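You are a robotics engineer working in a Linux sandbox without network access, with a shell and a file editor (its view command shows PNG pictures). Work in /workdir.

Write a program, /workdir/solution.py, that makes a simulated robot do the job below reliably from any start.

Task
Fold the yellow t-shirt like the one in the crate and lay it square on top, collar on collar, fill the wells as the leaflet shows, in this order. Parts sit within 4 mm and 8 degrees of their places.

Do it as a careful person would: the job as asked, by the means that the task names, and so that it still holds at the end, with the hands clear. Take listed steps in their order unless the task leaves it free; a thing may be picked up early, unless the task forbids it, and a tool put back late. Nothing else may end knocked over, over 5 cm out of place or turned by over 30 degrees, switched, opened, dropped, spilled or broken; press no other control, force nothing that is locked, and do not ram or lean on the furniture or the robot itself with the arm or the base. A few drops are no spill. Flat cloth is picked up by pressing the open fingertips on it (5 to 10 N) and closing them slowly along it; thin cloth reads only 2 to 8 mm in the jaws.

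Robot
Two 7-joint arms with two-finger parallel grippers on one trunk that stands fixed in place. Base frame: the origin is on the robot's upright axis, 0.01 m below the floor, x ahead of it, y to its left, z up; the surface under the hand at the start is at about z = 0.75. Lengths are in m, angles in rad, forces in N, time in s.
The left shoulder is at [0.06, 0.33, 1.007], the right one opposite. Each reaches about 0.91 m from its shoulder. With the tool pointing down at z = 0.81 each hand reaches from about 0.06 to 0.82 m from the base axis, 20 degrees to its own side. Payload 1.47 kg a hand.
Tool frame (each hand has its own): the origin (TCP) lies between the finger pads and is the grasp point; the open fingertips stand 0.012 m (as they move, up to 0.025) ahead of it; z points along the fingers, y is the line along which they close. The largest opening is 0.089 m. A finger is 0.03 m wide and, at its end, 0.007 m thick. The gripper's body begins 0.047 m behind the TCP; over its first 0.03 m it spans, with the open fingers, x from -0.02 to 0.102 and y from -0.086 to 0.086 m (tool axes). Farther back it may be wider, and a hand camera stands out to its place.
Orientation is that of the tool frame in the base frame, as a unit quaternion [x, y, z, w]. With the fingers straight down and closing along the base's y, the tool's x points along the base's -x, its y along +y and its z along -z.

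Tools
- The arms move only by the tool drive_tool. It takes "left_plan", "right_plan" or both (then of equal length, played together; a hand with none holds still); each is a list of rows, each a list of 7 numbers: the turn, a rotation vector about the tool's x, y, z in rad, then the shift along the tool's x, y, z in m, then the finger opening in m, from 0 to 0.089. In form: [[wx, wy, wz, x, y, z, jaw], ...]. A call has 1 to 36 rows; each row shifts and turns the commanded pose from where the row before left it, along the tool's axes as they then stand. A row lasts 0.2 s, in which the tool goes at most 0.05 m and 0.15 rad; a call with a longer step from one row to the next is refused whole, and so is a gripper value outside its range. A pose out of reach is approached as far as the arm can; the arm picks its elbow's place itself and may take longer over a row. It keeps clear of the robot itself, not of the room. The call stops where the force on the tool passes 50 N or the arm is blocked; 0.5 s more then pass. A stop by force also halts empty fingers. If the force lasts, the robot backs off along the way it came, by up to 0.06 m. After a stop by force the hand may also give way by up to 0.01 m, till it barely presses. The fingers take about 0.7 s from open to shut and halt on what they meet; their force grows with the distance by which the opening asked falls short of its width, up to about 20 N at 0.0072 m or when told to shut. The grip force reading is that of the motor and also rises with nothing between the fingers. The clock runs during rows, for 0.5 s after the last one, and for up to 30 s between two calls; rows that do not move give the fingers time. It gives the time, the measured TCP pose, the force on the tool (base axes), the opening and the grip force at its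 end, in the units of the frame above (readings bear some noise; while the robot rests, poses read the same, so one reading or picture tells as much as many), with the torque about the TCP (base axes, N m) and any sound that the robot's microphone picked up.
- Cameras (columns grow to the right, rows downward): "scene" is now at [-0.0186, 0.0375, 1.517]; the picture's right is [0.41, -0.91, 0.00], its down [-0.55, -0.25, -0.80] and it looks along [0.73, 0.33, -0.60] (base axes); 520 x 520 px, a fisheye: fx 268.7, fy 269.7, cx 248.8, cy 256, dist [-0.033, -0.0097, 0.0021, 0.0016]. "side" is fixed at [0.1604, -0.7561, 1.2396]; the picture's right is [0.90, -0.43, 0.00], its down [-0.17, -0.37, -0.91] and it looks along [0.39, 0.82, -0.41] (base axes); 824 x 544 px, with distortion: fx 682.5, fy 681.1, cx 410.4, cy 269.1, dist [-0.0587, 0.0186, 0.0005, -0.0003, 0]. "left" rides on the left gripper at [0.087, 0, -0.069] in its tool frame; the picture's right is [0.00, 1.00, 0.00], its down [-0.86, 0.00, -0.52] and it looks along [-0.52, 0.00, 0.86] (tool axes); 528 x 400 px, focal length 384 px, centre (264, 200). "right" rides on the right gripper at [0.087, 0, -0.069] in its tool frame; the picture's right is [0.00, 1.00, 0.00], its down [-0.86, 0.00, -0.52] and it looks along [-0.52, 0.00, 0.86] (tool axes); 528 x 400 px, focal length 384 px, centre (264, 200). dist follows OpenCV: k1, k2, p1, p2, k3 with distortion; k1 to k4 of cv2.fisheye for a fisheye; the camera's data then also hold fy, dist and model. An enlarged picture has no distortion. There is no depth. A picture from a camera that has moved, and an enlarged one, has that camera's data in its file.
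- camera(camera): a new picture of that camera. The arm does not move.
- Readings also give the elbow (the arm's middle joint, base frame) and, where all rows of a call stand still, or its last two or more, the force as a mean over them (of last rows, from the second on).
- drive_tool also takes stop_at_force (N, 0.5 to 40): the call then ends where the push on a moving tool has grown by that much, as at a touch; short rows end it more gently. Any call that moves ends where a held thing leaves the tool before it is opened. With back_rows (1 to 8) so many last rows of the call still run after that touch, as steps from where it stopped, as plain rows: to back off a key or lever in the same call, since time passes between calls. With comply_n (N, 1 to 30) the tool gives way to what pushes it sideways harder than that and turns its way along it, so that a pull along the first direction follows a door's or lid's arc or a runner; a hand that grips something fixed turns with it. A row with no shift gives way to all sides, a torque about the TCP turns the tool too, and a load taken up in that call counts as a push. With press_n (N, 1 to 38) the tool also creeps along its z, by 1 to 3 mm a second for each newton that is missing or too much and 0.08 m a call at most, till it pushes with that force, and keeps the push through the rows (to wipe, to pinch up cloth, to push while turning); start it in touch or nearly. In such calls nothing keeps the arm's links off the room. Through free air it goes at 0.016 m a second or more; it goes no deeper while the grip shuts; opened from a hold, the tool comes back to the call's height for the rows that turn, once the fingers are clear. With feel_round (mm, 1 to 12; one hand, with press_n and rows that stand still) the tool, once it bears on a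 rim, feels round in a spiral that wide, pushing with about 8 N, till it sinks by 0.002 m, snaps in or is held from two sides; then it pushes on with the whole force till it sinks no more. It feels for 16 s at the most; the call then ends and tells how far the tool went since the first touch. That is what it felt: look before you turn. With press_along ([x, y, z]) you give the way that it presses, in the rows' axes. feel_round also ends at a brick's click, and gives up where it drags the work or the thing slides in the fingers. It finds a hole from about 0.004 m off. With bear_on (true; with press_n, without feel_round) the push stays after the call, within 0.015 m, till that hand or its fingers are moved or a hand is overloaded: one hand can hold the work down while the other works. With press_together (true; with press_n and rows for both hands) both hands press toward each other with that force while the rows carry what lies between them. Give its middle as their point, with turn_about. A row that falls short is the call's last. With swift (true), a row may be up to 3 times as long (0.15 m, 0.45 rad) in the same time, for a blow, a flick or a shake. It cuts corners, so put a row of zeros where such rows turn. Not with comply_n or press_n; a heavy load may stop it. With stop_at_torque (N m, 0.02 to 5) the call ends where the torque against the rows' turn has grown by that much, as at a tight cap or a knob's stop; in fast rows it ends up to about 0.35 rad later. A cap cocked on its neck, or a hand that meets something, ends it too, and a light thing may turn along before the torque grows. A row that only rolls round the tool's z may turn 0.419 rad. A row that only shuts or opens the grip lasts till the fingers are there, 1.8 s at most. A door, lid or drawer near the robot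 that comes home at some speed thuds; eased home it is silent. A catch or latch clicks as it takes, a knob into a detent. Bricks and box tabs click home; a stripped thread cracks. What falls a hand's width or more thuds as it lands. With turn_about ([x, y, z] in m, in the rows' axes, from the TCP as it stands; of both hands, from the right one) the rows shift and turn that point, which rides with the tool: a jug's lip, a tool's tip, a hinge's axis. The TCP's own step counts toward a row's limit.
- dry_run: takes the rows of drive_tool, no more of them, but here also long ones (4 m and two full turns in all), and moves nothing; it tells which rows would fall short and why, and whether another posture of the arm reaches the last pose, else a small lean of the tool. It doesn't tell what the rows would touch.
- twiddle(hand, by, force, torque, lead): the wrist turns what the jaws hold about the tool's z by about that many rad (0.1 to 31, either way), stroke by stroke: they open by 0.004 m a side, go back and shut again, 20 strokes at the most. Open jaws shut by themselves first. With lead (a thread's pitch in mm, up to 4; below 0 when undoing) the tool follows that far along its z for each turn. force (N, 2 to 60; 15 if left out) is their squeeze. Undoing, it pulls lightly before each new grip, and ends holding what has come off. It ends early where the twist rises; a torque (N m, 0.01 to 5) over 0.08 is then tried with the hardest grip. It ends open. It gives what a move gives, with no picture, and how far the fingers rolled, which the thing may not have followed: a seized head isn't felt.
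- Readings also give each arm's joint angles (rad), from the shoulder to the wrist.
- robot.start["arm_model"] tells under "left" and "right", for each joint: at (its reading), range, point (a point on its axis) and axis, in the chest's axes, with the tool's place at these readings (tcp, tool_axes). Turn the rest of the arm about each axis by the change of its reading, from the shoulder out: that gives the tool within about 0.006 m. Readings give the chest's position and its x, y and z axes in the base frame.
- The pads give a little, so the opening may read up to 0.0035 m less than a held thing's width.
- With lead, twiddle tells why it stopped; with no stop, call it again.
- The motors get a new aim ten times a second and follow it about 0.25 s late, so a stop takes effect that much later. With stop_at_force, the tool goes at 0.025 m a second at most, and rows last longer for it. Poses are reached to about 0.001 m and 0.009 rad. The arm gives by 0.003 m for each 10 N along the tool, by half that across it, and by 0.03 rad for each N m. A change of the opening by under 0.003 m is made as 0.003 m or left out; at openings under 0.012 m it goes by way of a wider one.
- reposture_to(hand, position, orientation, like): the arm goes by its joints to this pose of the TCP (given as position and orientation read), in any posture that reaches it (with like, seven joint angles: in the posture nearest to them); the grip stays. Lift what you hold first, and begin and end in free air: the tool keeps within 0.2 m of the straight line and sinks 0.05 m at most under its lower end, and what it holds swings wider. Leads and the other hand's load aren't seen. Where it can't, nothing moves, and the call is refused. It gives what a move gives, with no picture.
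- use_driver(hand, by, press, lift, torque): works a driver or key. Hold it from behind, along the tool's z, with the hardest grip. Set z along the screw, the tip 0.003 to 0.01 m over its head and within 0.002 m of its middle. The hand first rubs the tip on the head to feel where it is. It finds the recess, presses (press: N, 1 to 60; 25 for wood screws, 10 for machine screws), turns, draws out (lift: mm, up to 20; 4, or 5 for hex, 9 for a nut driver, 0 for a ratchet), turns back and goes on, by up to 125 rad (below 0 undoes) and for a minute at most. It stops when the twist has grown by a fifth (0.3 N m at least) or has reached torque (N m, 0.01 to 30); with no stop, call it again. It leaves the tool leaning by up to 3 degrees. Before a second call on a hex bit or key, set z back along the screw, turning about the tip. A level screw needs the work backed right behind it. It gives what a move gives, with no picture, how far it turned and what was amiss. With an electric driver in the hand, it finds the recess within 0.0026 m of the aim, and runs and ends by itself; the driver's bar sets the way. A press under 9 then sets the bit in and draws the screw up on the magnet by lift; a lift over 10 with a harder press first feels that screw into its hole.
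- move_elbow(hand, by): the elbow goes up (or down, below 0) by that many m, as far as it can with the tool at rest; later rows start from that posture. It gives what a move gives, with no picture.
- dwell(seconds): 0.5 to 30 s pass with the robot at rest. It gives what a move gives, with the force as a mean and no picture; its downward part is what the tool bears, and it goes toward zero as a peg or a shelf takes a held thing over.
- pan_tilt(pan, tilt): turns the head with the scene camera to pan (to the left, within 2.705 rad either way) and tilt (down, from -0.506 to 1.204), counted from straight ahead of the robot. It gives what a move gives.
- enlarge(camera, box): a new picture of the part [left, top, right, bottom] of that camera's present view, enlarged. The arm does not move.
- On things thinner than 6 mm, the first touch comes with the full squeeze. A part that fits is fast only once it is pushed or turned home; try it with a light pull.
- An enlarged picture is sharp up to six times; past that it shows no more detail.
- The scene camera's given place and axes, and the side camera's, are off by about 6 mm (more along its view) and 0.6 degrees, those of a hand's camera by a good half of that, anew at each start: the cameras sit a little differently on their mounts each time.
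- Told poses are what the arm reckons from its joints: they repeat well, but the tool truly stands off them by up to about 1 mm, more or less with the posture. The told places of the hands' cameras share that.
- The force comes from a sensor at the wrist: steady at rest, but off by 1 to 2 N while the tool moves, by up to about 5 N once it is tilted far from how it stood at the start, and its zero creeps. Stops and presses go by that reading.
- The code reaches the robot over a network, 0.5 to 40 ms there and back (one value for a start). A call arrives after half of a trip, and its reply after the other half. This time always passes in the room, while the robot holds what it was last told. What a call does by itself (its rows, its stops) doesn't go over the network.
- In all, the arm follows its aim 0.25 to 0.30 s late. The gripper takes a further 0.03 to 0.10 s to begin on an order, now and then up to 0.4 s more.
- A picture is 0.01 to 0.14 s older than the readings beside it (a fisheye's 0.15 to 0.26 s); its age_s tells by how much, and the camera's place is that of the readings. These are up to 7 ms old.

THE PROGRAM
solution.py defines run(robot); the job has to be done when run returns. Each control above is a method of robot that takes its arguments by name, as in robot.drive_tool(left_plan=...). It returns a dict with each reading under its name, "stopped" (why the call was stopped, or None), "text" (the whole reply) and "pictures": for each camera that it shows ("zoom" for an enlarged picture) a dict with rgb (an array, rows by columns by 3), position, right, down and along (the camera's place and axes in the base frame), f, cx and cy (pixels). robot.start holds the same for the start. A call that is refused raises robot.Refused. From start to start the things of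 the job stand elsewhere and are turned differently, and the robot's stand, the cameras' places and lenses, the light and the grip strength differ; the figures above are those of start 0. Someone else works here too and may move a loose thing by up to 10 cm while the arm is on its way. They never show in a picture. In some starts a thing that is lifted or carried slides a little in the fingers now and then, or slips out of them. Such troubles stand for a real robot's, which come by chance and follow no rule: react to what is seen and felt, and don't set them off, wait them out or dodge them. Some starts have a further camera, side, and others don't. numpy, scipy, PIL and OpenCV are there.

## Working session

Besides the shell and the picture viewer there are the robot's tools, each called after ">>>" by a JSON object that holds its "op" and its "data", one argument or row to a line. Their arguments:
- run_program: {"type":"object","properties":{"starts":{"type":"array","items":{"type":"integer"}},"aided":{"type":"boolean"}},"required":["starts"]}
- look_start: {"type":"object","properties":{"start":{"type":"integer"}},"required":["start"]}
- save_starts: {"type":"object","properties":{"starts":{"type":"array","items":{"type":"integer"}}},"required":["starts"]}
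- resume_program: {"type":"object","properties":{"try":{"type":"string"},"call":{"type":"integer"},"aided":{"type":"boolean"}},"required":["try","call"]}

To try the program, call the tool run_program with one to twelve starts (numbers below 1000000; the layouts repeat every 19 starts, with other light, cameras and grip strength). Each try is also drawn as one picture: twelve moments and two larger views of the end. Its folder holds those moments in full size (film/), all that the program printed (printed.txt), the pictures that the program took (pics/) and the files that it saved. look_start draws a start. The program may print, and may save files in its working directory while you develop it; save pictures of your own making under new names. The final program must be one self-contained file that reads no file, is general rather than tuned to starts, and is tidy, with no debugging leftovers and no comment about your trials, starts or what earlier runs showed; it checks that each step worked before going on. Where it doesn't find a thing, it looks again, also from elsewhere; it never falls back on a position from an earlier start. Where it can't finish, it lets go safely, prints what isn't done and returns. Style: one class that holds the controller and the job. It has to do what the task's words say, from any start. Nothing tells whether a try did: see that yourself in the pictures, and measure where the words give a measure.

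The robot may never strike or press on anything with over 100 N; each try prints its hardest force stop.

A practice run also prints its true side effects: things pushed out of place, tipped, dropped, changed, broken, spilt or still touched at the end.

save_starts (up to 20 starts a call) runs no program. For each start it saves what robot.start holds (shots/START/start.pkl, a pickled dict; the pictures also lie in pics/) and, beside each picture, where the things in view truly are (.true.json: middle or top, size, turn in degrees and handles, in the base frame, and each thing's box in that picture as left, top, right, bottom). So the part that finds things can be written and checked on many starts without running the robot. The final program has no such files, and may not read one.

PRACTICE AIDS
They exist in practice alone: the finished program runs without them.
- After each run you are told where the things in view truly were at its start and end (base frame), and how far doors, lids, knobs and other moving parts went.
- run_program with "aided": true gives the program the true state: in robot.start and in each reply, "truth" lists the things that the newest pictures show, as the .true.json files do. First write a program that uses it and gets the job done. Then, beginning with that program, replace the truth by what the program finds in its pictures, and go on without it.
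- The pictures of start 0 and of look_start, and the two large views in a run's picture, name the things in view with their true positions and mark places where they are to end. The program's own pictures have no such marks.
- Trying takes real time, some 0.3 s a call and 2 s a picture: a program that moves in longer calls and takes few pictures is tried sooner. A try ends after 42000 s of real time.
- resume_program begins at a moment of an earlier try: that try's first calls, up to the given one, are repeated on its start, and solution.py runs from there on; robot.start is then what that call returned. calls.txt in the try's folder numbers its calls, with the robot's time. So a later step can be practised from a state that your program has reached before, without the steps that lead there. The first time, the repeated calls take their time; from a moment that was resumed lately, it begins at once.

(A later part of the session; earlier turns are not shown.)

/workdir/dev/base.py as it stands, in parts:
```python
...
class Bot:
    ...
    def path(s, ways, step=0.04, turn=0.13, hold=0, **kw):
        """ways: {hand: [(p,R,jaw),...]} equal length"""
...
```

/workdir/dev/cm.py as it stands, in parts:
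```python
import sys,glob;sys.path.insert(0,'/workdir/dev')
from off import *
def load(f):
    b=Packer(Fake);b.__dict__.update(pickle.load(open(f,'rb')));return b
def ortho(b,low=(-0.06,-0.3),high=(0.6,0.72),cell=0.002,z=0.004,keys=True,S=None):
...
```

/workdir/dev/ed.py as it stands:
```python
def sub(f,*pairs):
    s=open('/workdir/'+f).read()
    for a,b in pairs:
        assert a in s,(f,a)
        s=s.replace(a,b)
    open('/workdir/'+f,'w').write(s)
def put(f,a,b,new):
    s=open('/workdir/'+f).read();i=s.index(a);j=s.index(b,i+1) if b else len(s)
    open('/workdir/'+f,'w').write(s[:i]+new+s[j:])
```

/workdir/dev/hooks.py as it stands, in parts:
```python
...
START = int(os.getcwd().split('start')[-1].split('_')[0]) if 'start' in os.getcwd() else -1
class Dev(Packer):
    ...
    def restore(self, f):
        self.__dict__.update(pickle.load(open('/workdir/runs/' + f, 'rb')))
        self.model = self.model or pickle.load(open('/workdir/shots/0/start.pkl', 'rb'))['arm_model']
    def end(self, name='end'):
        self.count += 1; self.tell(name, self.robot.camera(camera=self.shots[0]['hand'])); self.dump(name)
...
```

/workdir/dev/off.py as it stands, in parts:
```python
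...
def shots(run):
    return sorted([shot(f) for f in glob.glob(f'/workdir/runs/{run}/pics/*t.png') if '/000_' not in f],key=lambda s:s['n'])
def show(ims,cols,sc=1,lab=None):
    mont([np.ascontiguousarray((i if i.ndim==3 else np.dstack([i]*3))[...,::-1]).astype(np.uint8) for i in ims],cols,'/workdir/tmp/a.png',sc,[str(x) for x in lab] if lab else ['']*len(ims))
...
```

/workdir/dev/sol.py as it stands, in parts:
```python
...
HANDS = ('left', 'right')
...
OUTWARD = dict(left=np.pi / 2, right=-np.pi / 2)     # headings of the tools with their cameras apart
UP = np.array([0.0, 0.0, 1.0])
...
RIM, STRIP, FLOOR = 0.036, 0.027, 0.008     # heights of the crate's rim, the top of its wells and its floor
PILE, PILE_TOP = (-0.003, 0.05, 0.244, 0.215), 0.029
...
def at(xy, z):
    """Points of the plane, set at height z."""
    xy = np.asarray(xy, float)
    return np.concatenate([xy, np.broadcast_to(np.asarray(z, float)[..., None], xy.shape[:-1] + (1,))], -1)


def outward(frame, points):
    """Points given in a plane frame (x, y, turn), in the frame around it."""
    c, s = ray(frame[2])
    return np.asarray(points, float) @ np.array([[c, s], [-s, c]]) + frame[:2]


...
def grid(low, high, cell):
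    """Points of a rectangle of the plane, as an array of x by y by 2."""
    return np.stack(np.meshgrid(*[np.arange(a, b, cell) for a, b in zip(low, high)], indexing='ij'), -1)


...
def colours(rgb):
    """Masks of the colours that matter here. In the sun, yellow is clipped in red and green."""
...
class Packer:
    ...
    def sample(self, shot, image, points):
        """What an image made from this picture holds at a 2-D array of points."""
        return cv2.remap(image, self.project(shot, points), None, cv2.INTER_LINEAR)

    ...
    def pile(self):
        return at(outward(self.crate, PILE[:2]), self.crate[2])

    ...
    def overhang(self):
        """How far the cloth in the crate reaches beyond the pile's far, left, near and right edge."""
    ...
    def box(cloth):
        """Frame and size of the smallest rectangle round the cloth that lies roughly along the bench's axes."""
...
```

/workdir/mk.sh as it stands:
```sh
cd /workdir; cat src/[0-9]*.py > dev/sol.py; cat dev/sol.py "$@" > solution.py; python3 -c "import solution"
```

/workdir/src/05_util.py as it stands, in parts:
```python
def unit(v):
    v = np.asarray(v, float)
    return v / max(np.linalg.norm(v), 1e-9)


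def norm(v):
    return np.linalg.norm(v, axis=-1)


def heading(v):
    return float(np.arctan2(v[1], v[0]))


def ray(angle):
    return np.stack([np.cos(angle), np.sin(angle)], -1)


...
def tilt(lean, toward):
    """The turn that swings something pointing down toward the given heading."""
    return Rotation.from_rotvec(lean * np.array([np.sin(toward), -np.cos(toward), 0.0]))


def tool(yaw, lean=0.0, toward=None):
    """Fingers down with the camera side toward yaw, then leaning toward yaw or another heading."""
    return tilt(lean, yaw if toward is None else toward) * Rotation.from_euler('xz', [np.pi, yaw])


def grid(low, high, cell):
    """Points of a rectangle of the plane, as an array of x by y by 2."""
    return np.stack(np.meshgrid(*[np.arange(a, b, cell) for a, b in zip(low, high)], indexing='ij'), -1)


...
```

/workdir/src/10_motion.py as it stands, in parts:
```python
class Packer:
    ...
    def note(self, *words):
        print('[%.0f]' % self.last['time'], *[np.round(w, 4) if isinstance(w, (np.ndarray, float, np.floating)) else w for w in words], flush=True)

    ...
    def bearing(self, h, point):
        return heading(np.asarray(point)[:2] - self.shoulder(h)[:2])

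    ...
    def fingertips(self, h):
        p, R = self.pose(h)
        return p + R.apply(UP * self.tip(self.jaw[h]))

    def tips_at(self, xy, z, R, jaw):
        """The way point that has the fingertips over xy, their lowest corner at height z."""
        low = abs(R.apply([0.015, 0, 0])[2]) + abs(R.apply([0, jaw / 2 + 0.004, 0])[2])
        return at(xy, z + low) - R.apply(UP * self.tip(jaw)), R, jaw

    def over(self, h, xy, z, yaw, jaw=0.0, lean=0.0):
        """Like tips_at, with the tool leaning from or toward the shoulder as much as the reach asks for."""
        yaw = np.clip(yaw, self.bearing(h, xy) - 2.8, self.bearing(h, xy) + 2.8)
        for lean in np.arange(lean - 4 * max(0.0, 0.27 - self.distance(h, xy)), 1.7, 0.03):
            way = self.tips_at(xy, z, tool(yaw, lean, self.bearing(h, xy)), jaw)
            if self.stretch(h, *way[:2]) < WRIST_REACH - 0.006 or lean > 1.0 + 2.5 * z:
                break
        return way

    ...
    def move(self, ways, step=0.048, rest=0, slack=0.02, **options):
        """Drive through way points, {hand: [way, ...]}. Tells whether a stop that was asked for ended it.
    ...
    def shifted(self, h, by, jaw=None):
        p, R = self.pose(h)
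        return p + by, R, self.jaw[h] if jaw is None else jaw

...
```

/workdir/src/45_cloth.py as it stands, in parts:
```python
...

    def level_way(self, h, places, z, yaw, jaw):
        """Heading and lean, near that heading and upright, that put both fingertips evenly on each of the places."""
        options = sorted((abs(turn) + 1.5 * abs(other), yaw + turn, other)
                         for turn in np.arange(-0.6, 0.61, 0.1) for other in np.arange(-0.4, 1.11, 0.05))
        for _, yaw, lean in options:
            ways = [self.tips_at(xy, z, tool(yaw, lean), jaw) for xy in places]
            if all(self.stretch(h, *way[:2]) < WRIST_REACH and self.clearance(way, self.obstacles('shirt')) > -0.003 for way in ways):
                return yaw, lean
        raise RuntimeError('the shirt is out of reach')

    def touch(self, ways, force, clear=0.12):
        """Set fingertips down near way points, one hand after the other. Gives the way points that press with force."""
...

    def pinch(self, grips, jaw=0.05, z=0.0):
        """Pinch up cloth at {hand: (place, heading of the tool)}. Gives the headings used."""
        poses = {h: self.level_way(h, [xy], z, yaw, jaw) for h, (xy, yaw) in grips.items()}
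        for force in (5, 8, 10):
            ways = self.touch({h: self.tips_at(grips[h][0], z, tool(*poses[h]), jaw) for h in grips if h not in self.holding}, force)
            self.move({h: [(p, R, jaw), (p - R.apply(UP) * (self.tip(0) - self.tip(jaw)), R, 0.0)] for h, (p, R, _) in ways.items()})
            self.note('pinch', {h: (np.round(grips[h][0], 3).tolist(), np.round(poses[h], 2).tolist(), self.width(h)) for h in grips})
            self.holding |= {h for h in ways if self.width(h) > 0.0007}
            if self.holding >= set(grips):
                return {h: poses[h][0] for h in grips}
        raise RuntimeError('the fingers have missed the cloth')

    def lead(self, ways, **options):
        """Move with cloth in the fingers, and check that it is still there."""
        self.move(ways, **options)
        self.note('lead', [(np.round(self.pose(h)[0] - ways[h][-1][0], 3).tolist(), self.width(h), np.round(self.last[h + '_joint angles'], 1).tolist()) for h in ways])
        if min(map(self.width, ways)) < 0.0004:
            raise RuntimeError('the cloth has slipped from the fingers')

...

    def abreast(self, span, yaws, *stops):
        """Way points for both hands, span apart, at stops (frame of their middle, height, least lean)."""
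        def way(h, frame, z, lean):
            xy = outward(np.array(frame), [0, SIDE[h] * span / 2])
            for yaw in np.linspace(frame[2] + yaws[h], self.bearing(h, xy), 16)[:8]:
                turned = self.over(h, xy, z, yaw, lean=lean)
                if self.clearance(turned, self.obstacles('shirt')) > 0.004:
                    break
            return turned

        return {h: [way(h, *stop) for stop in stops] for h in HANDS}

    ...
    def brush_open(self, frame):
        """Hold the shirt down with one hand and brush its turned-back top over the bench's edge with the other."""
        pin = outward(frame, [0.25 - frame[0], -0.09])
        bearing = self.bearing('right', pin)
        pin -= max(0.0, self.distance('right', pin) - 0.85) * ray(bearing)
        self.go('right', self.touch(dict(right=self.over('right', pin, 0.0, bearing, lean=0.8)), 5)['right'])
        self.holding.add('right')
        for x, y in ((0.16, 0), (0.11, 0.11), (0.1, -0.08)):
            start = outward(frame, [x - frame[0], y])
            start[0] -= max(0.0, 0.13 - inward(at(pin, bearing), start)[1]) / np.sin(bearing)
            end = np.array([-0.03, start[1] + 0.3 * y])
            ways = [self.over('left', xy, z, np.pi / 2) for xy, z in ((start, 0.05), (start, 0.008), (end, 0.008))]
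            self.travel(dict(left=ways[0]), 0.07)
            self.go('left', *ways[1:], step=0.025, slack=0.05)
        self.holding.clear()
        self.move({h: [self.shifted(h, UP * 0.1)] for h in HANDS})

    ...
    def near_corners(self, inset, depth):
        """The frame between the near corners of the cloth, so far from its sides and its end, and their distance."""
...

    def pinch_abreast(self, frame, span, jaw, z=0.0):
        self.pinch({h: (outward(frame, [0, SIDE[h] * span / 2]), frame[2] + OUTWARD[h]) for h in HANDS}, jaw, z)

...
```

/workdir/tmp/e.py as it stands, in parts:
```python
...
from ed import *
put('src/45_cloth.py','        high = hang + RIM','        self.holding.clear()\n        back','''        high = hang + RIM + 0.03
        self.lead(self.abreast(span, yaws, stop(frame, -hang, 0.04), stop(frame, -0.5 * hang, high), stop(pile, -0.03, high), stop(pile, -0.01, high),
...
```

```bash
cd /workdir; cat > dev/end.py <<'E'
import sys;sys.path.insert(0,'/workdir/dev')
from cm import *
ims=[];lab=[]
for d in sys.argv[1:]:
  for d in sorted(glob.glob(f'/workdir/runs/{d}')):
    for f in sorted(glob.glob(d+'/o*end.pkl')):
        b=load(f);c=0.001;XY=grid([-0.17,-0.17],[0.17,0.17],c)[::-1,::-1]
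        im=np.ascontiguousarray(b.sample(b.shots[0],b.shots[0]['rgb'],at(outward(b.pile(),XY),0.04)))
        cv2.rectangle(im,(170-108,170-122),(170+107,170+122),(0,0,255),1);ims.append(im);lab.append(d.split('/')[-1].replace('start',''))
show(ims,5 if len(ims)<11 else 4,1,lab)
E
python dev/end.py '029*'; for d in runs/029*; do echo "== $d $(head -1 $d/log.txt | cut -c1-90)"; grep -E "Trying|Stopped|AT|STRIP|PACKET|OVER|BOXTRUE|SHORT|Error|REFUSED" $d/log.txt | cut -c1-200; done
```

```text
== runs/029_start739 [0] {'cuff': (-0.345, -0.022), 'hem': -0.028, 'inset': 0.03, 'step': 0.1, 'rounds': 4, 'tr
[598] STRIP 0.4427 0.206
[636] PACKET [0.187 0.15  0.   ] [0.25  0.208] 0.9707
[683] OVER [0.01   0.0025 0.006  0.0305]
[683] BOXTRUE [[104, -134], [110, 105], [-123, 98], [-117, -99], [122, -9]]
Trying again: stopped in row 5 (right hand): the held thing left the tool; the commanded pose is now the measured one
   AT [('persist', 1236), ('fill', 1292), ('move_part', 760), ('carry', 692), ('go', 275), ('move', 265)]
== runs/029_start750 [0] {'cuff': (-0.32, -0.028), 'hem': -0.018, 'inset': 0.03, 'step': 0.1, 'rounds': 4, 'tri
[424] STRIP 0.4477 0.211
[463] PACKET [0.1887 0.1984 0.12  ] [0.2364 0.2172] 0.9443
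[515] OVER [0.     0.0205 0.002  0.0205]
[515] BOXTRUE [[98, -120], [97, 125], [-113, 110], [-114, -106], [107, 6]]
== runs/029_start753 [0] {'cuff': (-0.32, -0.028), 'hem': -0.028, 'inset': 0.022, 'step': 0.1, 'rounds': 4, 'tr
[374] STRIP 0.4494 0.2055
[394] REFUSED right it found no way there; nothing moved [-0.48, -0.571, -0.016, 2.3, -0.01, 1.211, 0.007] [ 9.4230e-01  1.1337e+00 -0.0000e+00  3.9990e-01 -1.0000e-04  1.6025e+00
[427] PACKET [ 0.1742  0.1912 -0.02  ] [0.2217 0.2193] 0.9584
[478] OVER [ 0.01    0.0185 -0.008   0.0165]
[478] BOXTRUE [[117, -106], [123, 111], [-106, 115], [-110, -97], [113, 33]]
== runs/029_start784 [0] {'cuff': (-0.345, -0.022), 'hem': -0.018, 'inset': 0.022, 'step': 0.07, 'rounds': 4, '
Trying again: the honey jar is not in the fingers
   AT [('persist', 1236), ('make_room', 1275), ('move_part', 759), ('pick', 673)]
[441] STRIP 0.4423 0.1989
[481] PACKET [0.1861 0.3181 0.05  ] [0.2381 0.2112] 0.9759
[561] OVER [ 0.004   0.0165 -0.004   0.0125]
[561] BOXTRUE [[98, -112], [111, 122], [-112, 102], [-112, -74], [111, 16]]
Trying again: stopped in row 8 (right hand): the held thing left the tool; the commanded pose is now the measured one
   AT [('persist', 1236), ('fill', 1292), ('move_part', 760), ('carry', 692), ('go', 275), ('move', 265)]
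Trying again: the honey jar is not where it was
   AT [('persist', 1236), ('fill', 1292), ('move_part', 759), ('pick', 666)]
Trying again: the honey jar is not where it was
   AT [('persist', 1236), ('fill', 1292), ('move_part', 759), ('pick', 666)]
Trying again: the honey jar is not where it was
   AT [('persist', 1236), ('fill', 1292), ('move_part', 759), ('pick', 666)]
   AT [('work', 1347), ('work', 1307), ('persist', 1236), ('fill', 1292), ('move_part', 759), ('pick', 666)]
Stopped: the honey jar is not where it was
== runs/029_start785 [0] {'cuff': (-0.335, -0.04), 'hem': -0.028, 'inset': 0.022, 'step': 0.07, 'rounds': 4, 't
Trying again: the honey jar is not in the fingers
   AT [('persist', 1236), ('make_room', 1275), ('move_part', 759), ('pick', 673)]
[423] STRIP 0.4454 0.1887
[475] PACKET [0.1905 0.4665 0.09  ] [0.2434 0.1911] 0.948
[582] REFUSED right it found no way there; nothing moved [-0.485, -0.569, -0.003, 2.323, -0.016, 1.189, 0.016] [0.7227 1.0293 0.     0.6182 0.     1.4941 2.2796]
[612] OVER [0.01   0.0145 0.01   0.0185]
[612] BOXTRUE [[111, -127], [100, 120], [-122, 90], [-112, -101], [121, 14]]
Trying again: stopped in row 5 (right hand): the held thing left the tool; the commanded pose is now the measured one
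   AT [('persist', 1236), ('fill', 1292), ('move_part', 760), ('carry', 692), ('go', 275), ('move', 265)]
== runs/029_start814 [0] {'cuff': (-0.345, -0.022), 'hem': -0.018, 'inset': 0.03, 'step': 0.1, 'rounds': 4, 'tr
[378] STRIP 0.448 0.21
[416] PACKET [0.1927 0.3196 0.13  ] [0.2498 0.216 ] 0.9718
[496] OVER [0.008  0.0165 0.014  0.0205]
[496] BOXTRUE [[104, -126], [94, 122], [-123, 108], [-121, -93], [115, 20]]
== runs/029_start911 [0] {'cuff': (-0.335, -0.04), 'hem': -0.028, 'inset': 0.03, 'step': 0.1, 'rounds': 4, 'tri
[396] STRIP 0.442 0.208
[435] PACKET [0.1788 0.2851 0.17  ] [0.2227 0.2211] 0.9437
[522] OVER [ 0.016   0.0185 -0.002   0.0245]
[522] BOXTRUE [[119, -82], [117, 123], [-112, 105], [-90, -110], [123, 34]]
Trying again: the nut tin does not go into its well
   AT [('persist', 1236), ('fill', 1292), ('move_part', 767)]
== runs/029_start912 [0] {'cuff': (-0.32, -0.028), 'hem': -0.018, 'inset': 0.022, 'step': 0.07, 'rounds': 4, 't
   AT [('work', 1347), ('work', 1303), ('persist', 1236), ('pack_shirt', 1279), ('unfold', 1106), ('spread', 1034), ('pinch', 997)]
Stopped: the fingers have missed the cloth
== runs/029_start913 [0] {'cuff': (-0.345, -0.022), 'hem': -0.028, 'inset': 0.022, 'step': 0.07, 'rounds': 4, '
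   AT [('work', 1347), ('work', 1303), ('persist', 1236), ('pack_shirt', 1279), ('unfold', 1106), ('spread', 1034), ('pinch', 997)]
Stopped: the fingers have missed the cloth
== runs/029_start914 [0] {'cuff': (-0.335, -0.04), 'hem': -0.018, 'inset': 0.03, 'step': 0.07, 'rounds': 4, 'tr
Trying again: the honey jar is not in the fingers
   AT [('persist', 1236), ('make_room', 1275), ('move_part', 759), ('pick', 673)]
[425] STRIP 0.442 0.198
[479] PACKET [0.1918 0.2028 0.04  ] [0.253  0.2059] 0.947
[531] OVER [0.004  0.0125 0.016  0.0205]
[531] BOXTRUE [[104, -131], [102, 119], [-132, 90], [-119, -84], [111, 23]]
== runs/029_start915 [0] {'cuff': (-0.32, -0.028), 'hem': -0.028, 'inset': 0.03, 'step': 0.07, 'rounds': 4, 'tr
[389] STRIP 0.46 0.1982
[429] PACKET [0.1727 0.2685 0.04  ] [0.2284 0.2054] 0.9191
[508] OVER [0.004  0.0065 0.002  0.0125]
[508] BOXTRUE [[111, -105], [111, 99], [-104, 105], [-110, -108], [109, 6]]
== runs/029_start920 [0] {'cuff': (-0.335, -0.04), 'hem': -0.018, 'inset': 0.022, 'step': 0.1, 'rounds': 4, 'tr
   AT [('work', 1347), ('work', 1303), ('persist', 1236), ('pack_shirt', 1279), ('unfold', 1108)]
Stopped: the shirt does not come to lie flat
```

View /workdir/tmp/a.png

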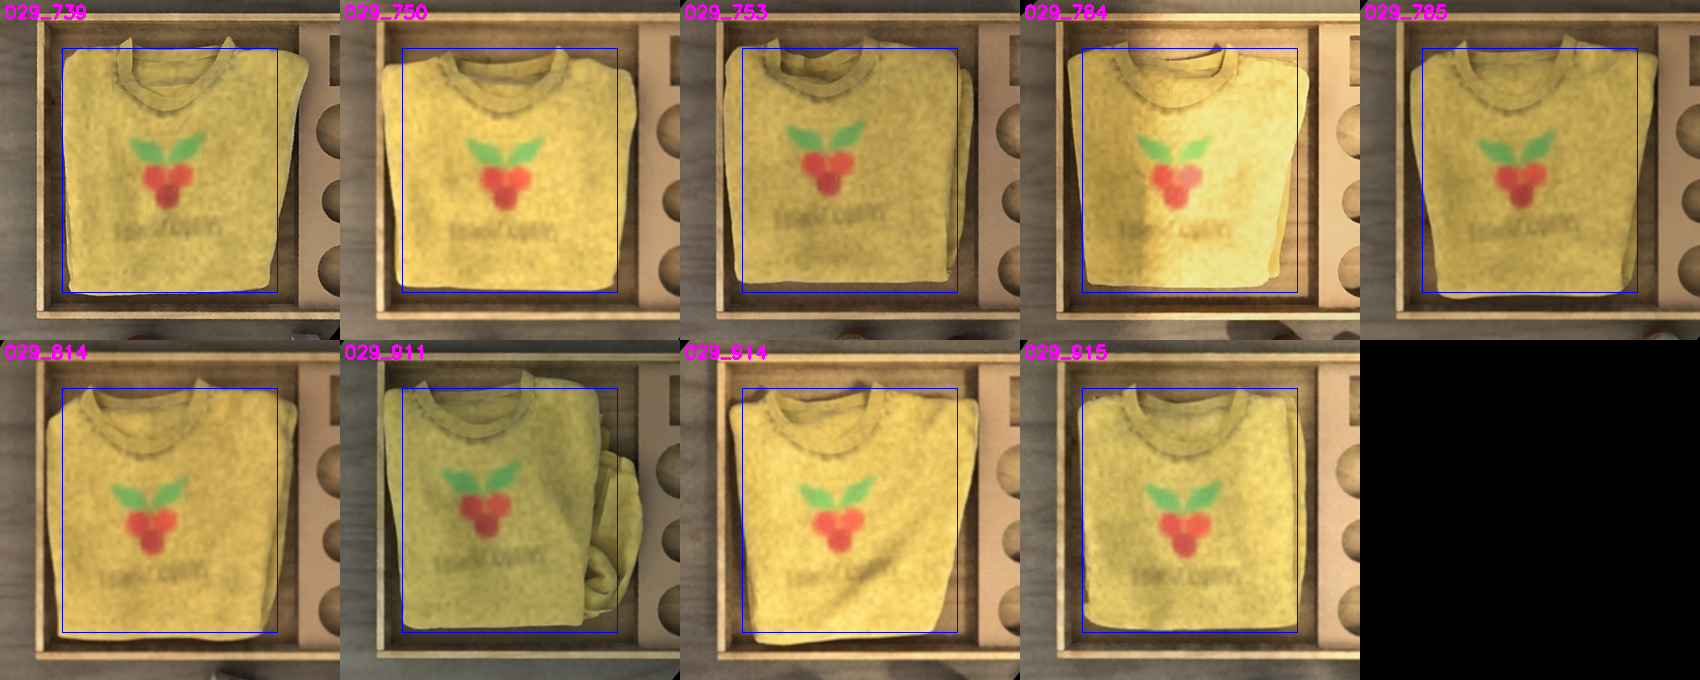

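```bash
cd /workdir
for s in 739 750 753 784 785 814 911 914 915; do grep pinch runs/029_start$s/log.txt | tail -1 | cut -c1-170; done; for s in 912 913; do tail -12 runs/029_start$s/log.txt | cut -c1-170 | grep -E "pinch|touch"; done; grep -h -B1 "not in the fingers" runs/029*/log.txt | grep grip; grep -E "FIT|print|span" runs/029_start920/log.txt; grep -E "rim|seated|grip|well|top" runs/029_start911/log.txt | grep -A22 "well nut" | cut -c1-150 | head -28; python dev/cm.py 029 920 obs 6 0.004; grep -n "" runs/029_start914/calls.txt | awk -F'[ :]+' '$0 ~ /47[5-9]\.|48[0-9]\./' | cut -c1-100 | head -12; ls runs/029_start914
```

```text
[664] pinch {'left': ([0.066, 0.228], [1.6, -0.0], 0.0071), 'right': ([0.07, 0.078], [-1.54, -0.1], 0.0053)}
[492] pinch {'left': ([0.068, 0.266], [1.72, -0.0], 0.0059), 'right': ([0.093, 0.101], [-1.42, -0.05], 0.0056)}
[460] pinch {'left': ([0.073, 0.285], [1.56, -0.0], 0.0073), 'right': ([0.07, 0.101], [-1.59, -0.0], 0.0057)}
[536] pinch {'left': ([0.071, 0.396], [1.59, -0.0], 0.0065), 'right': ([0.074, 0.232], [-1.55, -0.0], 0.0043)}
[589] pinch {'left': ([0.073, 0.534], [1.62, -0.0], 0.0068), 'right': ([0.08, 0.381], [-1.52, -0.0], 0.0065)}
[475] pinch {'left': ([0.07, 0.385], [1.65, -0.0], 0.0072), 'right': ([0.083, 0.225], [-1.49, -0.05], 0.0072)}
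[496] pinch {'left': ([0.066, 0.351], [1.7, -0.0], 0.0067), 'right': ([0.088, 0.184], [-1.44, -0.0], 0.0052)}
[511] pinch {'left': ([0.067, 0.274], [1.63, -0.0], 0.0065), 'right': ([0.076, 0.125], [-1.51, -0.0], 0.0072)}
[489] pinch {'left': ([0.064, 0.339], [1.62, -0.0], 0.0052), 'right': ([0.07, 0.191], [-1.52, -0.0], 0.008)}
[291] touch left [0.     0.0004 0.0037] 1.1
[293] touch right [ 0.0004 -0.0003  0.0016] 1.1
[295] pinch {'left': ([0.201, 0.674], [0.17, -0.0], 0.0032), 'right': ([0.145, 0.173], [-0.04, 0.5], 0.0)}
[301] touch right [ 0.0001 -0.      0.0004] 0.9
[302] pinch {'left': ([0.201, 0.674], [0.17, -0.0], 0.0032), 'right': ([0.145, 0.173], [-0.04, 0.5], 0.0)}
[308] touch right [-0.      0.0005  0.0002] 1.3
[309] pinch {'left': ([0.201, 0.674], [0.17, -0.0], 0.0032), 'right': ([0.145, 0.173], [-0.04, 0.5], 0.0)}
   AT [('work', 1347), ('work', 1303), ('persist', 1236), ('pack_shirt', 1279), ('unfold', 1106), ('spread', 1034), ('pinch', 997)]
[264] touch left [-0.0002 -0.0001  0.0051] 1.2
[265] touch right [-0.0001  0.0004 -0.0002] 1.0
[267] pinch {'left': ([0.223, 0.482], [-0.09, -0.0], 0.0031), 'right': ([0.139, -0.011], [0.19, 0.65], 0.0)}
[272] touch right [-0.0004 -0.0001  0.    ] 3.5
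[273] pinch {'left': ([0.223, 0.482], [-0.09, -0.0], 0.0031), 'right': ([0.139, -0.011], [0.19, 0.65], 0.0)}
[279] touch right [ 0.0001  0.0002 -0.0001] 0.5
[281] pinch {'left': ([0.223, 0.482], [-0.09, -0.0], 0.0031), 'right': ([0.139, -0.011], [0.19, 0.65], 0.0)}
   AT [('work', 1347), ('work', 1303), ('persist', 1236), ('pack_shirt', 1279), ('unfold', 1106), ('spread', 1034), ('pinch', 997)]
[138] grip honey jar right 0.5236 0.0 [-0.0006 -0.0014  0.    ] 0.0389 0.0
[137] grip honey jar right 0.2618 0.0 [ 0.001  -0.0005  0.    ] 0.0392 0.1
[125] grip honey jar right 0.5236 0.0 [0.0002 0.0001 0.    ] 0.0392 0.1
[184] FIT [0.3174 0.4785 0.2516] 0.1049 0.2423
[184] FIT [0.3174 0.4785 0.2516] 0.1049 0.2423
[230] span 0.5143
[230] print 10.6476
[253] FIT [ 0.3664  0.2849 -0.0509] 0.0084 0.0258
[308] FIT [ 0.3376  0.2274 -0.4497] 0.0766 0.0944
[353] span 0.5
[353] print 0.0
[377] FIT [ 0.3245  0.2735 -0.0984] 0.0116 0.024
[431] FIT [0.4238 0.2861 0.1254] 0.0194 0.0489
[450] span 0.5093
[450] print 0.0
[472] FIT [ 0.3341  0.2741 -0.086 ] 0.009 0.0263
[532] FIT [0.3354 0.1107 0.0534] 0.0874 0.1909
[578] span 0.4672
[578] print 0.0
[677] well nut tin [0.     0.0001 0.    ] 0.7416
[691] top nut tin 0.7709
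[696] top nut tin 0.7859
[701] grip nut tin right 6.0214 0.1 [0.0019 0.     0.    ] 0.0555 18.5
[708] rim [0. 0.] 0.042 [-0.1, 0.5, 0.9] [ 0.0575 -0.0854  0.01  ]
[712] rim [-0.0007 -0.0012] 0.0421 [0.2, 0.5, 0.5] [-0.0108  0.0091  0.    ]
[716] rim [ 0.0014 -0.    ] 0.0421 [0.4, 0.6, 0.5] [-0.0083 -0.0208 -0.01  ]
[719] rim [-0.0007  0.0012] 0.0422 [-0.2, 0.2, 1.2] [0.   0.   0.01]
[722] rim [0.0007 0.0012] 0.0419 [0.0, 0.6, 1.1] [-0.049  -0.0142  0.01  ]
[726] rim [0.     0.0028] 0.0419 [0.0, 0.4, 1.0] [-0.0083 -0.0208 -0.01  ]
[729] rim [-0.0014  0.0024] 0.0419 [0.4, 0.4, 1.0] [0.1128 0.0899 0.    ]
[733] rim [-0.0014  0.    ] 0.0422 [0.1, 0.9, 1.1] [-0.0416  0.0165  0.    ]
[736] rim [-0.0024  0.0014] 0.042 [0.2, 0.5, 0.7] [ 0.0424 -0.0265  0.01  ]
[740] rim [-0.0028  0.    ] 0.0422 [0.4, 0.8, 0.6] [-0.0074 -0.0307  0.01  ]
[743] rim [-0.0042  0.    ] 0.0422 [-0.2, 0.1, 1.0] [0.0789 0.0168 0.01  ]
[747] rim [-0.0024 -0.0014] 0.0423 [0.0, 0.9, 0.5] [-0.0598 -0.0051 -0.01  ]
[750] rim [-0.0039  0.0015] 0.0423 [0.3, 0.6, 0.7] [-0.0589 -0.0151  0.    ]
[754] rim [-0.0032  0.0027] 0.0421 [0.3, 0.7, 0.9] [-0.0273 -0.0324  0.01  ]
Trying again: the nut tin does not go into its well
[764] TRUE trouble 42min [[381, -57, 37], [312, -249, 22], [334, -135, 33], [334, -153, 46], [406, -98, 21]] 0.32 top 0.0634
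[801] well nut tin [-0.0002  0.0001  0.    ] 0.7299
[815] top nut tin 0.7657
[820] top nut tin 0.7868
[825] grip nut tin right 6.0214 0.1 [0.0014 0.     0.    ] 0.0559 16.1
[836] seated [0. 0.] 0.008 [-0.2, 1.4, 3.6]
[845] top nut tin 0.6862
[856] well soap carton [ 0.0001 -0.0001  0.    ] 0.756
[870] top soap carton 0.7561
349:349 476.7 s reposture_to
350:350 478.6 s drive_tool
351:351 479.3 s drive_tool
352:352 479.3 s camera
353:353 479.4 s camera
354:354 481.3 s reposture_to
355:355 482.5 s drive_tool
356:356 484.3 s reposture_to
357:357 485.4 s drive_tool
358:358 486.2 s drive_tool
359:359 486.2 s camera
360:360 489.5 s reposture_to
c02_trouble.png
c13_mid.png
calls.txt
film
film.png
log.txt
o01_obs.pkl
o03_obs.pkl
o04_obs.pkl
o05_obs.pkl
o06_obs.pkl
o07_obs.pkl
o08_obs.pkl
o09_obs.pkl
o10_obs.pkl
o11_obs.pkl
o12_obs.pkl
o13_mid.pkl
o14_obs.pkl
o15_obs.pkl
o16_end.pkl
pics
printed.txt
solution.py
```

View /workdir/tmp/a.png

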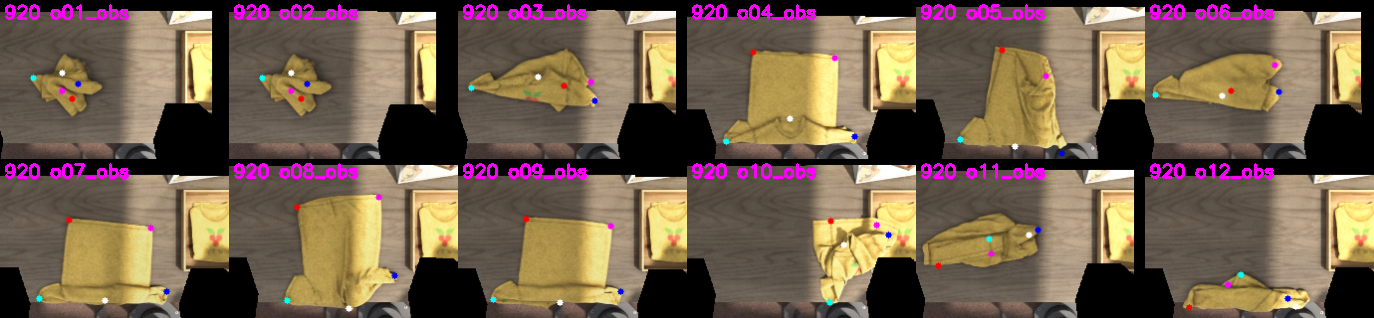

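```bash
cd /workdir && sed -n '/^\[253\] FIT/,/^\[308\] FIT/p;/^\[472\] FIT/,/^\[532\] FIT/p' runs/029_start920/log.txt | cut -c1-200; awk '$2>253 && $2<305' runs/029_start920/calls.txt | awk '{printf "%s:%s:%s ", $1,$2,substr($4,1,4)}'; ls runs/029_start920/film; python - <<'E'
import sys;sys.path.insert(0,'/workdir/dev')
from cm import *
ims=[];lab=[]
for s,g in ((912,(0.145,0.173)),(913,(0.139,-0.011))):
    b=load(f'/workdir/runs/029_start{s}/o03_obs.pkl');g=np.array(g);im=ortho(b,g-0.1,g+0.1,0.0005);cv2.circle(im,(200,200),5,(0,255,0),1);ims.append(cv2.resize(im,(400,400)));lab.append(s)
    ims.append(cv2.resize(cv2.imread(sorted(glob.glob(f'/workdir/runs/029_start{s}/c*trouble.png'))[0])[120:420,100:400,::-1],(400,400)));lab.append(s)
show(ims,4,1,lab)
E
```

```text
[253] FIT [ 0.3664  0.2849 -0.0509] 0.0084 0.0258
[264] touch right [0.001  0.0008 0.0023] 1.2
[296] touch left [ 0.0007 -0.0003  0.004 ] 1.1
[308] TRUE obs 19min [[379, 372, 5], [274, 199, 14], [-37, 134, -60], [17, 541, 10], [-11, 323, -114]] 0.66 top 0.0362
[308] FIT [ 0.3376  0.2274 -0.4497] 0.0766 0.0944
[472] FIT [ 0.3341  0.2741 -0.086 ] 0.009 0.0263
[483] touch right [0.0008 0.0016 0.0021] 1.4
[518] touch left [-0.0007  0.0003  0.0018] 0.6
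[532] TRUE obs 45min [[331, 142, 6], [313, -43, 32], [273, -90, 36], [1, 145, 16], [233, 91, 57]] 0.38 top 0.0852
[532] FIT [0.3354 0.1107 0.0534] 0.0874 0.1909
193:253.4:driv 194:253.4:came 195:253.5:came 196:255.4:repo 197:256.5:driv 198:259.6:repo 199:260.7:driv 200:261.7:dwel 201:263.6:driv 202:264.3:driv 203:266.8:repo 204:268.0:driv 205:270.5:driv 206:271.3:driv 207:272.8:repo 208:273.9:driv 209:276.1:driv 210:276.8:driv 211:278.2:repo 212:279.3:driv 213:281.3:driv 214:282.4:driv 215:283.4:dwel 216:285.0:driv 217:286.0:dwel 218:288.2:repo 219:289.4:driv 220:292.2:repo 221:294.1:driv 222:296.0:driv 223:298.4:driv 224:299.7:driv 225:302.4:repo 226:303.5:driv 227:304.2:driv 228:304.2:came 00_0s.png
01_24s.png
02_60s.png
03_84s.png
04_110s.png
05_161s.png
06_201s.png
07_279s.png
08_346s.png
09_429s.png
10_591s.png
11_610s.png
```

View /workdir/tmp/a.png

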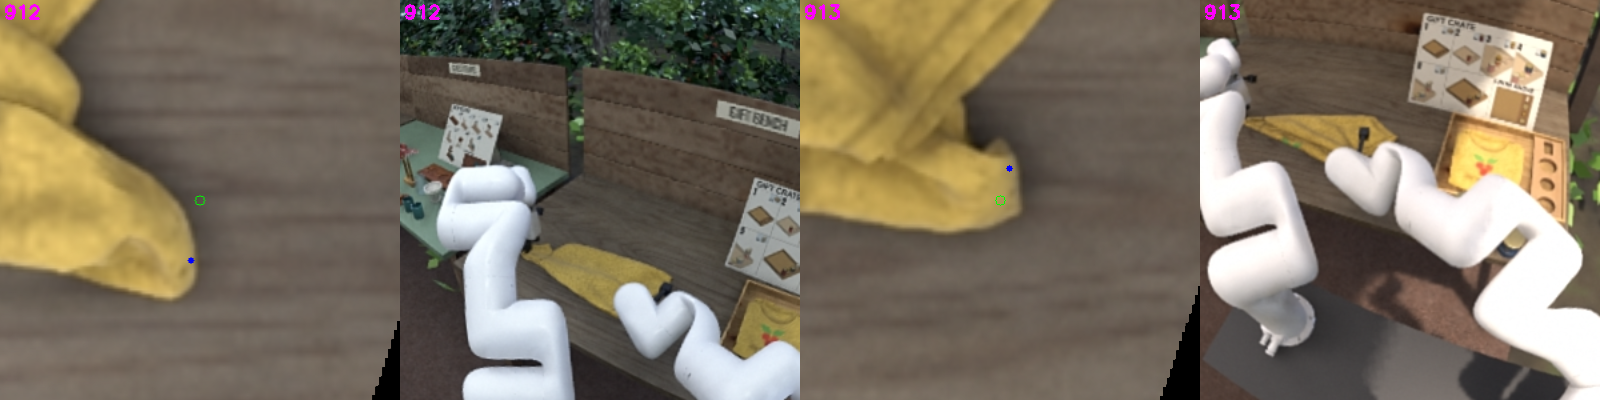

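View /workdir/runs/029_start920/film.png

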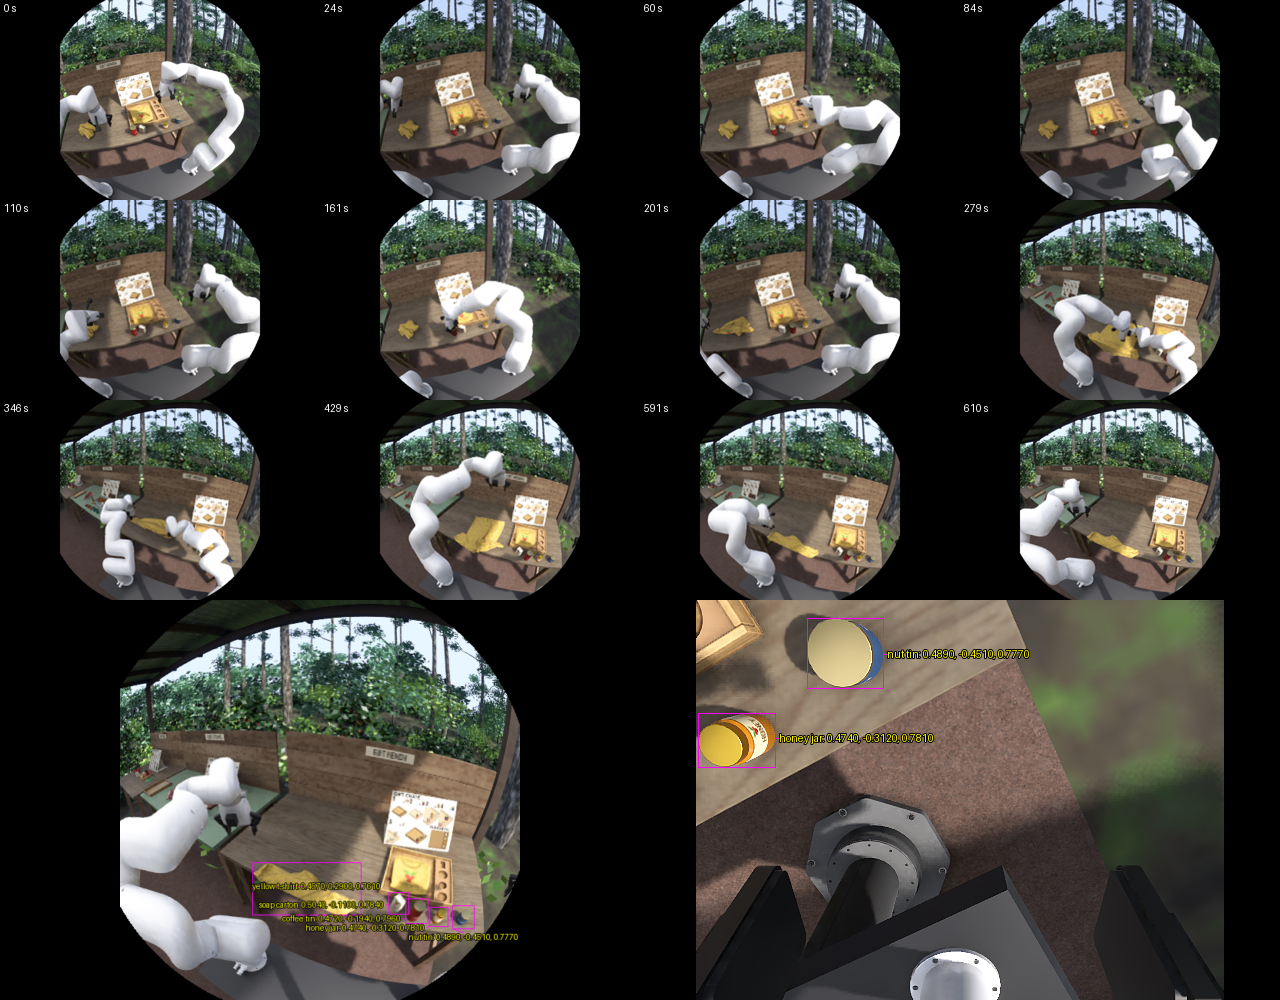

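```bash
cd /workdir && python - <<'E'
import sys;sys.path.insert(0,'/workdir/dev')
from ed import *
f='src/45_cloth.py'
sub(f,("self.over('right', pin, 0.0, bearing, lean=0.8)","self.over('right', pin, 0.0, bearing, 0.024, 0.8)"),("self.over('left', xy, z, np.pi / 2) for","self.over('left', xy, z, np.pi / 2, 0.016) for"),
("((0.16, 0), (0.11, 0.11), (0.1, -0.08))","((0.168, 0), (0.118, 0.11), (0.108, -0.08))"),("np.array([-0.03, start[1]","np.array([-0.025, start[1]"))
put(f,"        poses = {h: self.level_way(","            self.move({h: [(p, R, jaw), (p - R",'''        poses = {h: self.level_way(h, [xy], z, yaw, jaw, cant) for h, (xy, yaw) in grips.items()}
        cloth = self.bench[self.cloth]

        def way(h, deeper):
            xy, (yaw, lean) = grips[h][0], poses[h]
            inside = unit(cloth[np.argsort(norm(cloth - xy))[:600]].mean(0) - xy)
            return self.tips_at(xy + deeper * inside + np.clip(0.04 * lean, -0.009, 0.009) * ray(yaw), z, tool(yaw, lean), jaw)

        for force, deeper in ((5, 0.0), (7, 0.012), (9, 0.024)):
            ways = self.touch({h: way(h, deeper) for h in grips if h not in self.holding}, force)
''')
sub(f,("def pinch(self, grips, jaw=0.05, z=0.0):","def pinch(self, grips, jaw=0.05, cant=0.0, z=0.0):"),("places, z, yaw, jaw):","places, z, yaw, jaw, lean=0.0):"),("abs(other)","abs(other - lean)"),("near that heading and upright","near those asked"),
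("span, jaw, z=0.0):","span, jaw, cant=0.0):"),("for h in HANDS}, jaw, z)","for h in HANDS}, jaw, cant)"),
("def abreast(self, span, yaws, *stops):","def abreast(self, span, yaws, *stops, cant=0.0):"),("self.over(h, xy, z, yaw, lean=lean)","self.over(h, xy, z, yaw, 0.0, lean, cant)"))
sub('src/10_motion.py',("jaw=0.0, lean=0.0):","jaw=0.0, lean=0.0, cant=0.0):"),("tool(yaw, lean, self.bearing(h, xy)), jaw)","tilt(lean, self.bearing(h, xy)) * tool(yaw, cant), jaw)"))
put('src/05_util.py',"def tool(","def grid(",'''def tool(yaw, lean=0.0):
    """Fingers down with the camera side toward yaw, then swung that way by lean."""
    return tilt(lean, yaw) * Rotation.from_euler('xz', [np.pi, yaw])


''')
E
cat > dev/d4.py <<'E'

RUN = int(os.getcwd().split('/')[-1].split('_')[0]) if 'start' in os.getcwd() else 0
def lay(self, inset=0.03, cant=0.0, depth=0.006, squeeze=0.0, cant2=None, jaw=0.05, step=0.07):
        cant2 = cant if cant2 is None else cant2
        frame, size = self.box(self.bench[self.cloth])
        grip, span = self.near_corners(0.02, depth); span -= 2 * (inset - 0.02)
        self.pinch_abreast(grip, span, jaw, cant)
        pile, hang = self.pile(), size[0] - 0.03
        def stop(base, x, z):
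            return at(outward(base, [size[0] / 2 + x, 0]), base[2]), z, 0.0
        high = hang + RIM + 0.03
        span = norm(self.fingertips('left') - self.fingertips('right'))
        a = self.abreast(span, OUTWARD, stop(frame, -hang, 0.04), cant=cant)
        down = [stop(pile, -0.009 - back * hang, PILE_TOP + 0.012 + rise * hang) for back, rise in ((-0.02, 1), (0.2, 0.82), (0.6, 0.5), (0.95, 0.12), (1, 0))]
        b = self.abreast(span - squeeze, OUTWARD, stop(frame, -0.5 * hang, high), *(stop(pile, x, high) for x in (-0.03, -0.01, -0.005)), cant=cant2)
        c = self.abreast(span - squeeze, OUTWARD, *down[:3], cant=cant2)
        d = self.abreast(span, OUTWARD, *down[3:], cant=cant)
        self.lead({h: a[h] + b[h] for h in HANDS}, step=step)
        way = self.axes.apply(at(pile[:2] + [0.11, 0], 0.16)) + self.origin - [0, 0, 1.52]
        self.robot.pan_tilt(pan=heading(way), tilt=float(np.arctan2(-way[2], norm(way[:2]))))
        cv2.imwrite('c00_hang.png', self.robot.enlarge(camera='scene', box=[195, 195, 315, 315])['pictures']['zoom']['rgb'][..., ::-1])
        self.lead({h: c[h] + d[h] for h in HANDS}, step=step)
        self.holding.clear()
        back = at(-ray(pile[2]), 0.0)
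        self.move({h: [self.shifted(h, back * x + UP * z, 0.024) for x, z in ((0.005, 0.006), (0.01, 0.008), (0.03, 0.008), (0.025, 0.09))]
                   for h in HANDS}, 0.03)
def run(robot):
    b = Dev(robot)
    b.restore('029_start%d/o14_obs.pkl' % START)
    if RUN == 30:
      for span in (0.12, 0.1, 0.08, 0.06):
        for cant in (0, -0.2, -0.4):
            rows = b.rows(b.abreast(span, OUTWARD, ((0.07, 0.2, 0), 0.1, 0), cant=cant), 4, 1.5)
            print(span, cant, robot.dry_run(left_plan=rows['left'], right_plan=rows['right'])['text'][:260])
    V = [dict(inset=0.05, cant=-0.25), dict(inset=0.065, cant=-0.4), dict(squeeze=0.04, cant2=-0.3), dict(inset=0.035, depth=0.022, jaw=0.08)][(RUN - 30) % 4]
    print(V); lay(b, **V)
    b.note('OVER', b.overhang()); b.end()
E
sed -i "s|^    for f in sorted(glob.glob(d+'/o\*end.pkl')):|    for f in glob.glob(d+'/c00_hang.png'): ims.append(cv2.resize(cv2.imread(f)[...,::-1],(340,340)));lab.append('')\n&|" dev/end.py; sed -i 's/5 if len(ims)<11 else 4/4/' dev/end.py
sh mk.sh dev/hooks.py dev/d4.py dev/tail.py
```

```text
(no output)
```

>>> {"op": "resume_program", "data": {
  "try": "029_start914",
  "call": 353,
  "aided": true
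}}

```text
start 914: the program ran to its end; ended at 516 s after 41 calls; force stops 0; side effects: none; picture: runs/030_start914/film.png
truly, at the start (base frame, m): yellow t-shirt middle [0.602, 0.454, 0.766], its own corners (two of the hem, then the upper outer ends) [[0.548, 0.428, 0.745], [0.572, 0.476, 0.741], [0.614, 0.421, 0.741], [0.592, 0.599, 0.747]], the middle of its top edge [0.64, 0.494, 0.741], 20% lying open; coffee tin middle [0.542, -0.254, 0.787], turned 74.0 degrees; honey jar middle [0.542, 0.045, 0.772], turned -117.0 degrees; nut tin middle [0.546, -0.369, 0.768], turned -167.0 degrees; soap carton middle [0.532, -0.102, 0.775], turned -70.0 degrees; folded yellow t-shirt middle [0.753, -0.124, 0.758], turned -89.0 degrees; gift crate middle [0.757, -0.174, 0.758], turned -89.0 degrees
truly, at the end (base frame, m): yellow t-shirt middle [0.72, -0.118, 0.782], its own corners (two of the hem, then the upper outer ends) [[0.83, -0.11, 0.782], [0.75, -0.227, 0.776], [0.746, -0.114, 0.773], [0.771, -0.178, 0.789]], the middle of its top edge [0.842, -0.129, 0.772], 27% lying open; coffee tin middle [0.542, -0.254, 0.787], turned 74.0 degrees; honey jar middle [0.62, -0.43, 0.772], turned -167.0 degrees; nut tin middle [0.546, -0.369, 0.768], turned -167.0 degrees; soap carton middle [0.532, -0.102, 0.775], turned -70.0 degrees; folded yellow t-shirt middle [0.753, -0.124, 0.758], turned -89.0 degrees; gift crate middle [0.757, -0.174, 0.758], turned -89.0 degrees
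```

```bash
cd /workdir; cut -c1-300 runs/030*/log.txt; python - <<'E'
import sys;sys.path.insert(0,'/workdir/dev')
from cm import *
ims=[];lab=[]
for s,g in ((912,(0.145,0.173)),(913,(0.139,-0.011))):
    b=load(f'/workdir/runs/029_start{s}/o03_obs.pkl');g=np.array(g);XY=grid(g-.08,g+.08,0.0005)[::-1,::-1]
    for sh in b.shots:
        m=b.sample(sh,colours(cv2.GaussianBlur(sh['rgb'], (0, 0), 0.8))['yellow'].astype(np.uint8),at(XY,0.005));im=np.ascontiguousarray(b.sample(sh,sh['rgb'],at(XY,0.005)))
        cv2.drawContours(im,cv2.findContours(m,1,1)[0],-1,(0,0,255),1);cv2.circle(im,(160,160),5,(0,255,0),1);ims.append(im[:320,:320])
show(ims,4,1)
E
```

```text
0.12 0 every row is in reach
0.12 -0.2 every row is in reach
0.12 -0.4 every row is in reach
0.1 0 every row is in reach
0.1 -0.2 every row is in reach
0.1 -0.4 every row is in reach
0.08 0 every row is in reach
0.08 -0.2 every row is in reach
0.08 -0.4 every row is in reach
0.06 0 right hand would fall short: row 2 (row 2: the arm would meet the other arm; short by 0.017 m and 0.017 rad; no clear posture reaches the last pose from here; it does with the tool turned by [0.017, -0.524, -0.017] rad about the base axes)
0.06 -0.2 every row is in reach
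0.06 -0.4 every row is in reach
{'inset': 0.05, 'cant': -0.25}
[482] touch left [ 0.0006 -0.0001  0.0085] 1.6
[484] touch right [0.001  0.0001 0.0116] 1.9
[485] pinch {'left': ([0.069, 0.254], [1.61, -0.25], 0.0072), 'right': ([0.073, 0.146], [-1.53, -0.25], 0.0)}
[490] touch right [0.0006 0.0008 0.0059] 1.7
[492] pinch {'left': ([0.069, 0.254], [1.61, -0.25], 0.0072), 'right': ([0.073, 0.146], [-1.53, -0.25], 0.0115)}
[498] lead [([-0.001, 0.001, -0.001], 0.0058, [0.1, 1.8, 2.2, 0.9, -0.2, -0.2, -0.0]), ([0.0, -0.0, -0.004], 0.0104, [0.1, 0.8, 0.1, 1.0, 0.4, 0.7, 1.3])]
[502] lead [([0.001, 0.0, 0.003], 0.005, [0.7, 0.9, -0.2, 1.1, 0.4, 1.0, 1.9]), ([-0.001, -0.0, 0.001], 0.0104, [0.2, 0.6, -0.0, 1.7, 0.3, 0.8, 1.5])]
[516] OVER [-0.006   0.0085  0.034   0.0125]
[516] TRUE end 23min [[358, -126, 42], [275, -241, 36], [274, -128, 33], [297, -192, 49], [369, -145, 32]] 0.27 top 0.0701
[516] BOXTRUE [[107, 92], [-124, 114], [-150, -62], [61, -102], [89, -9]]
```

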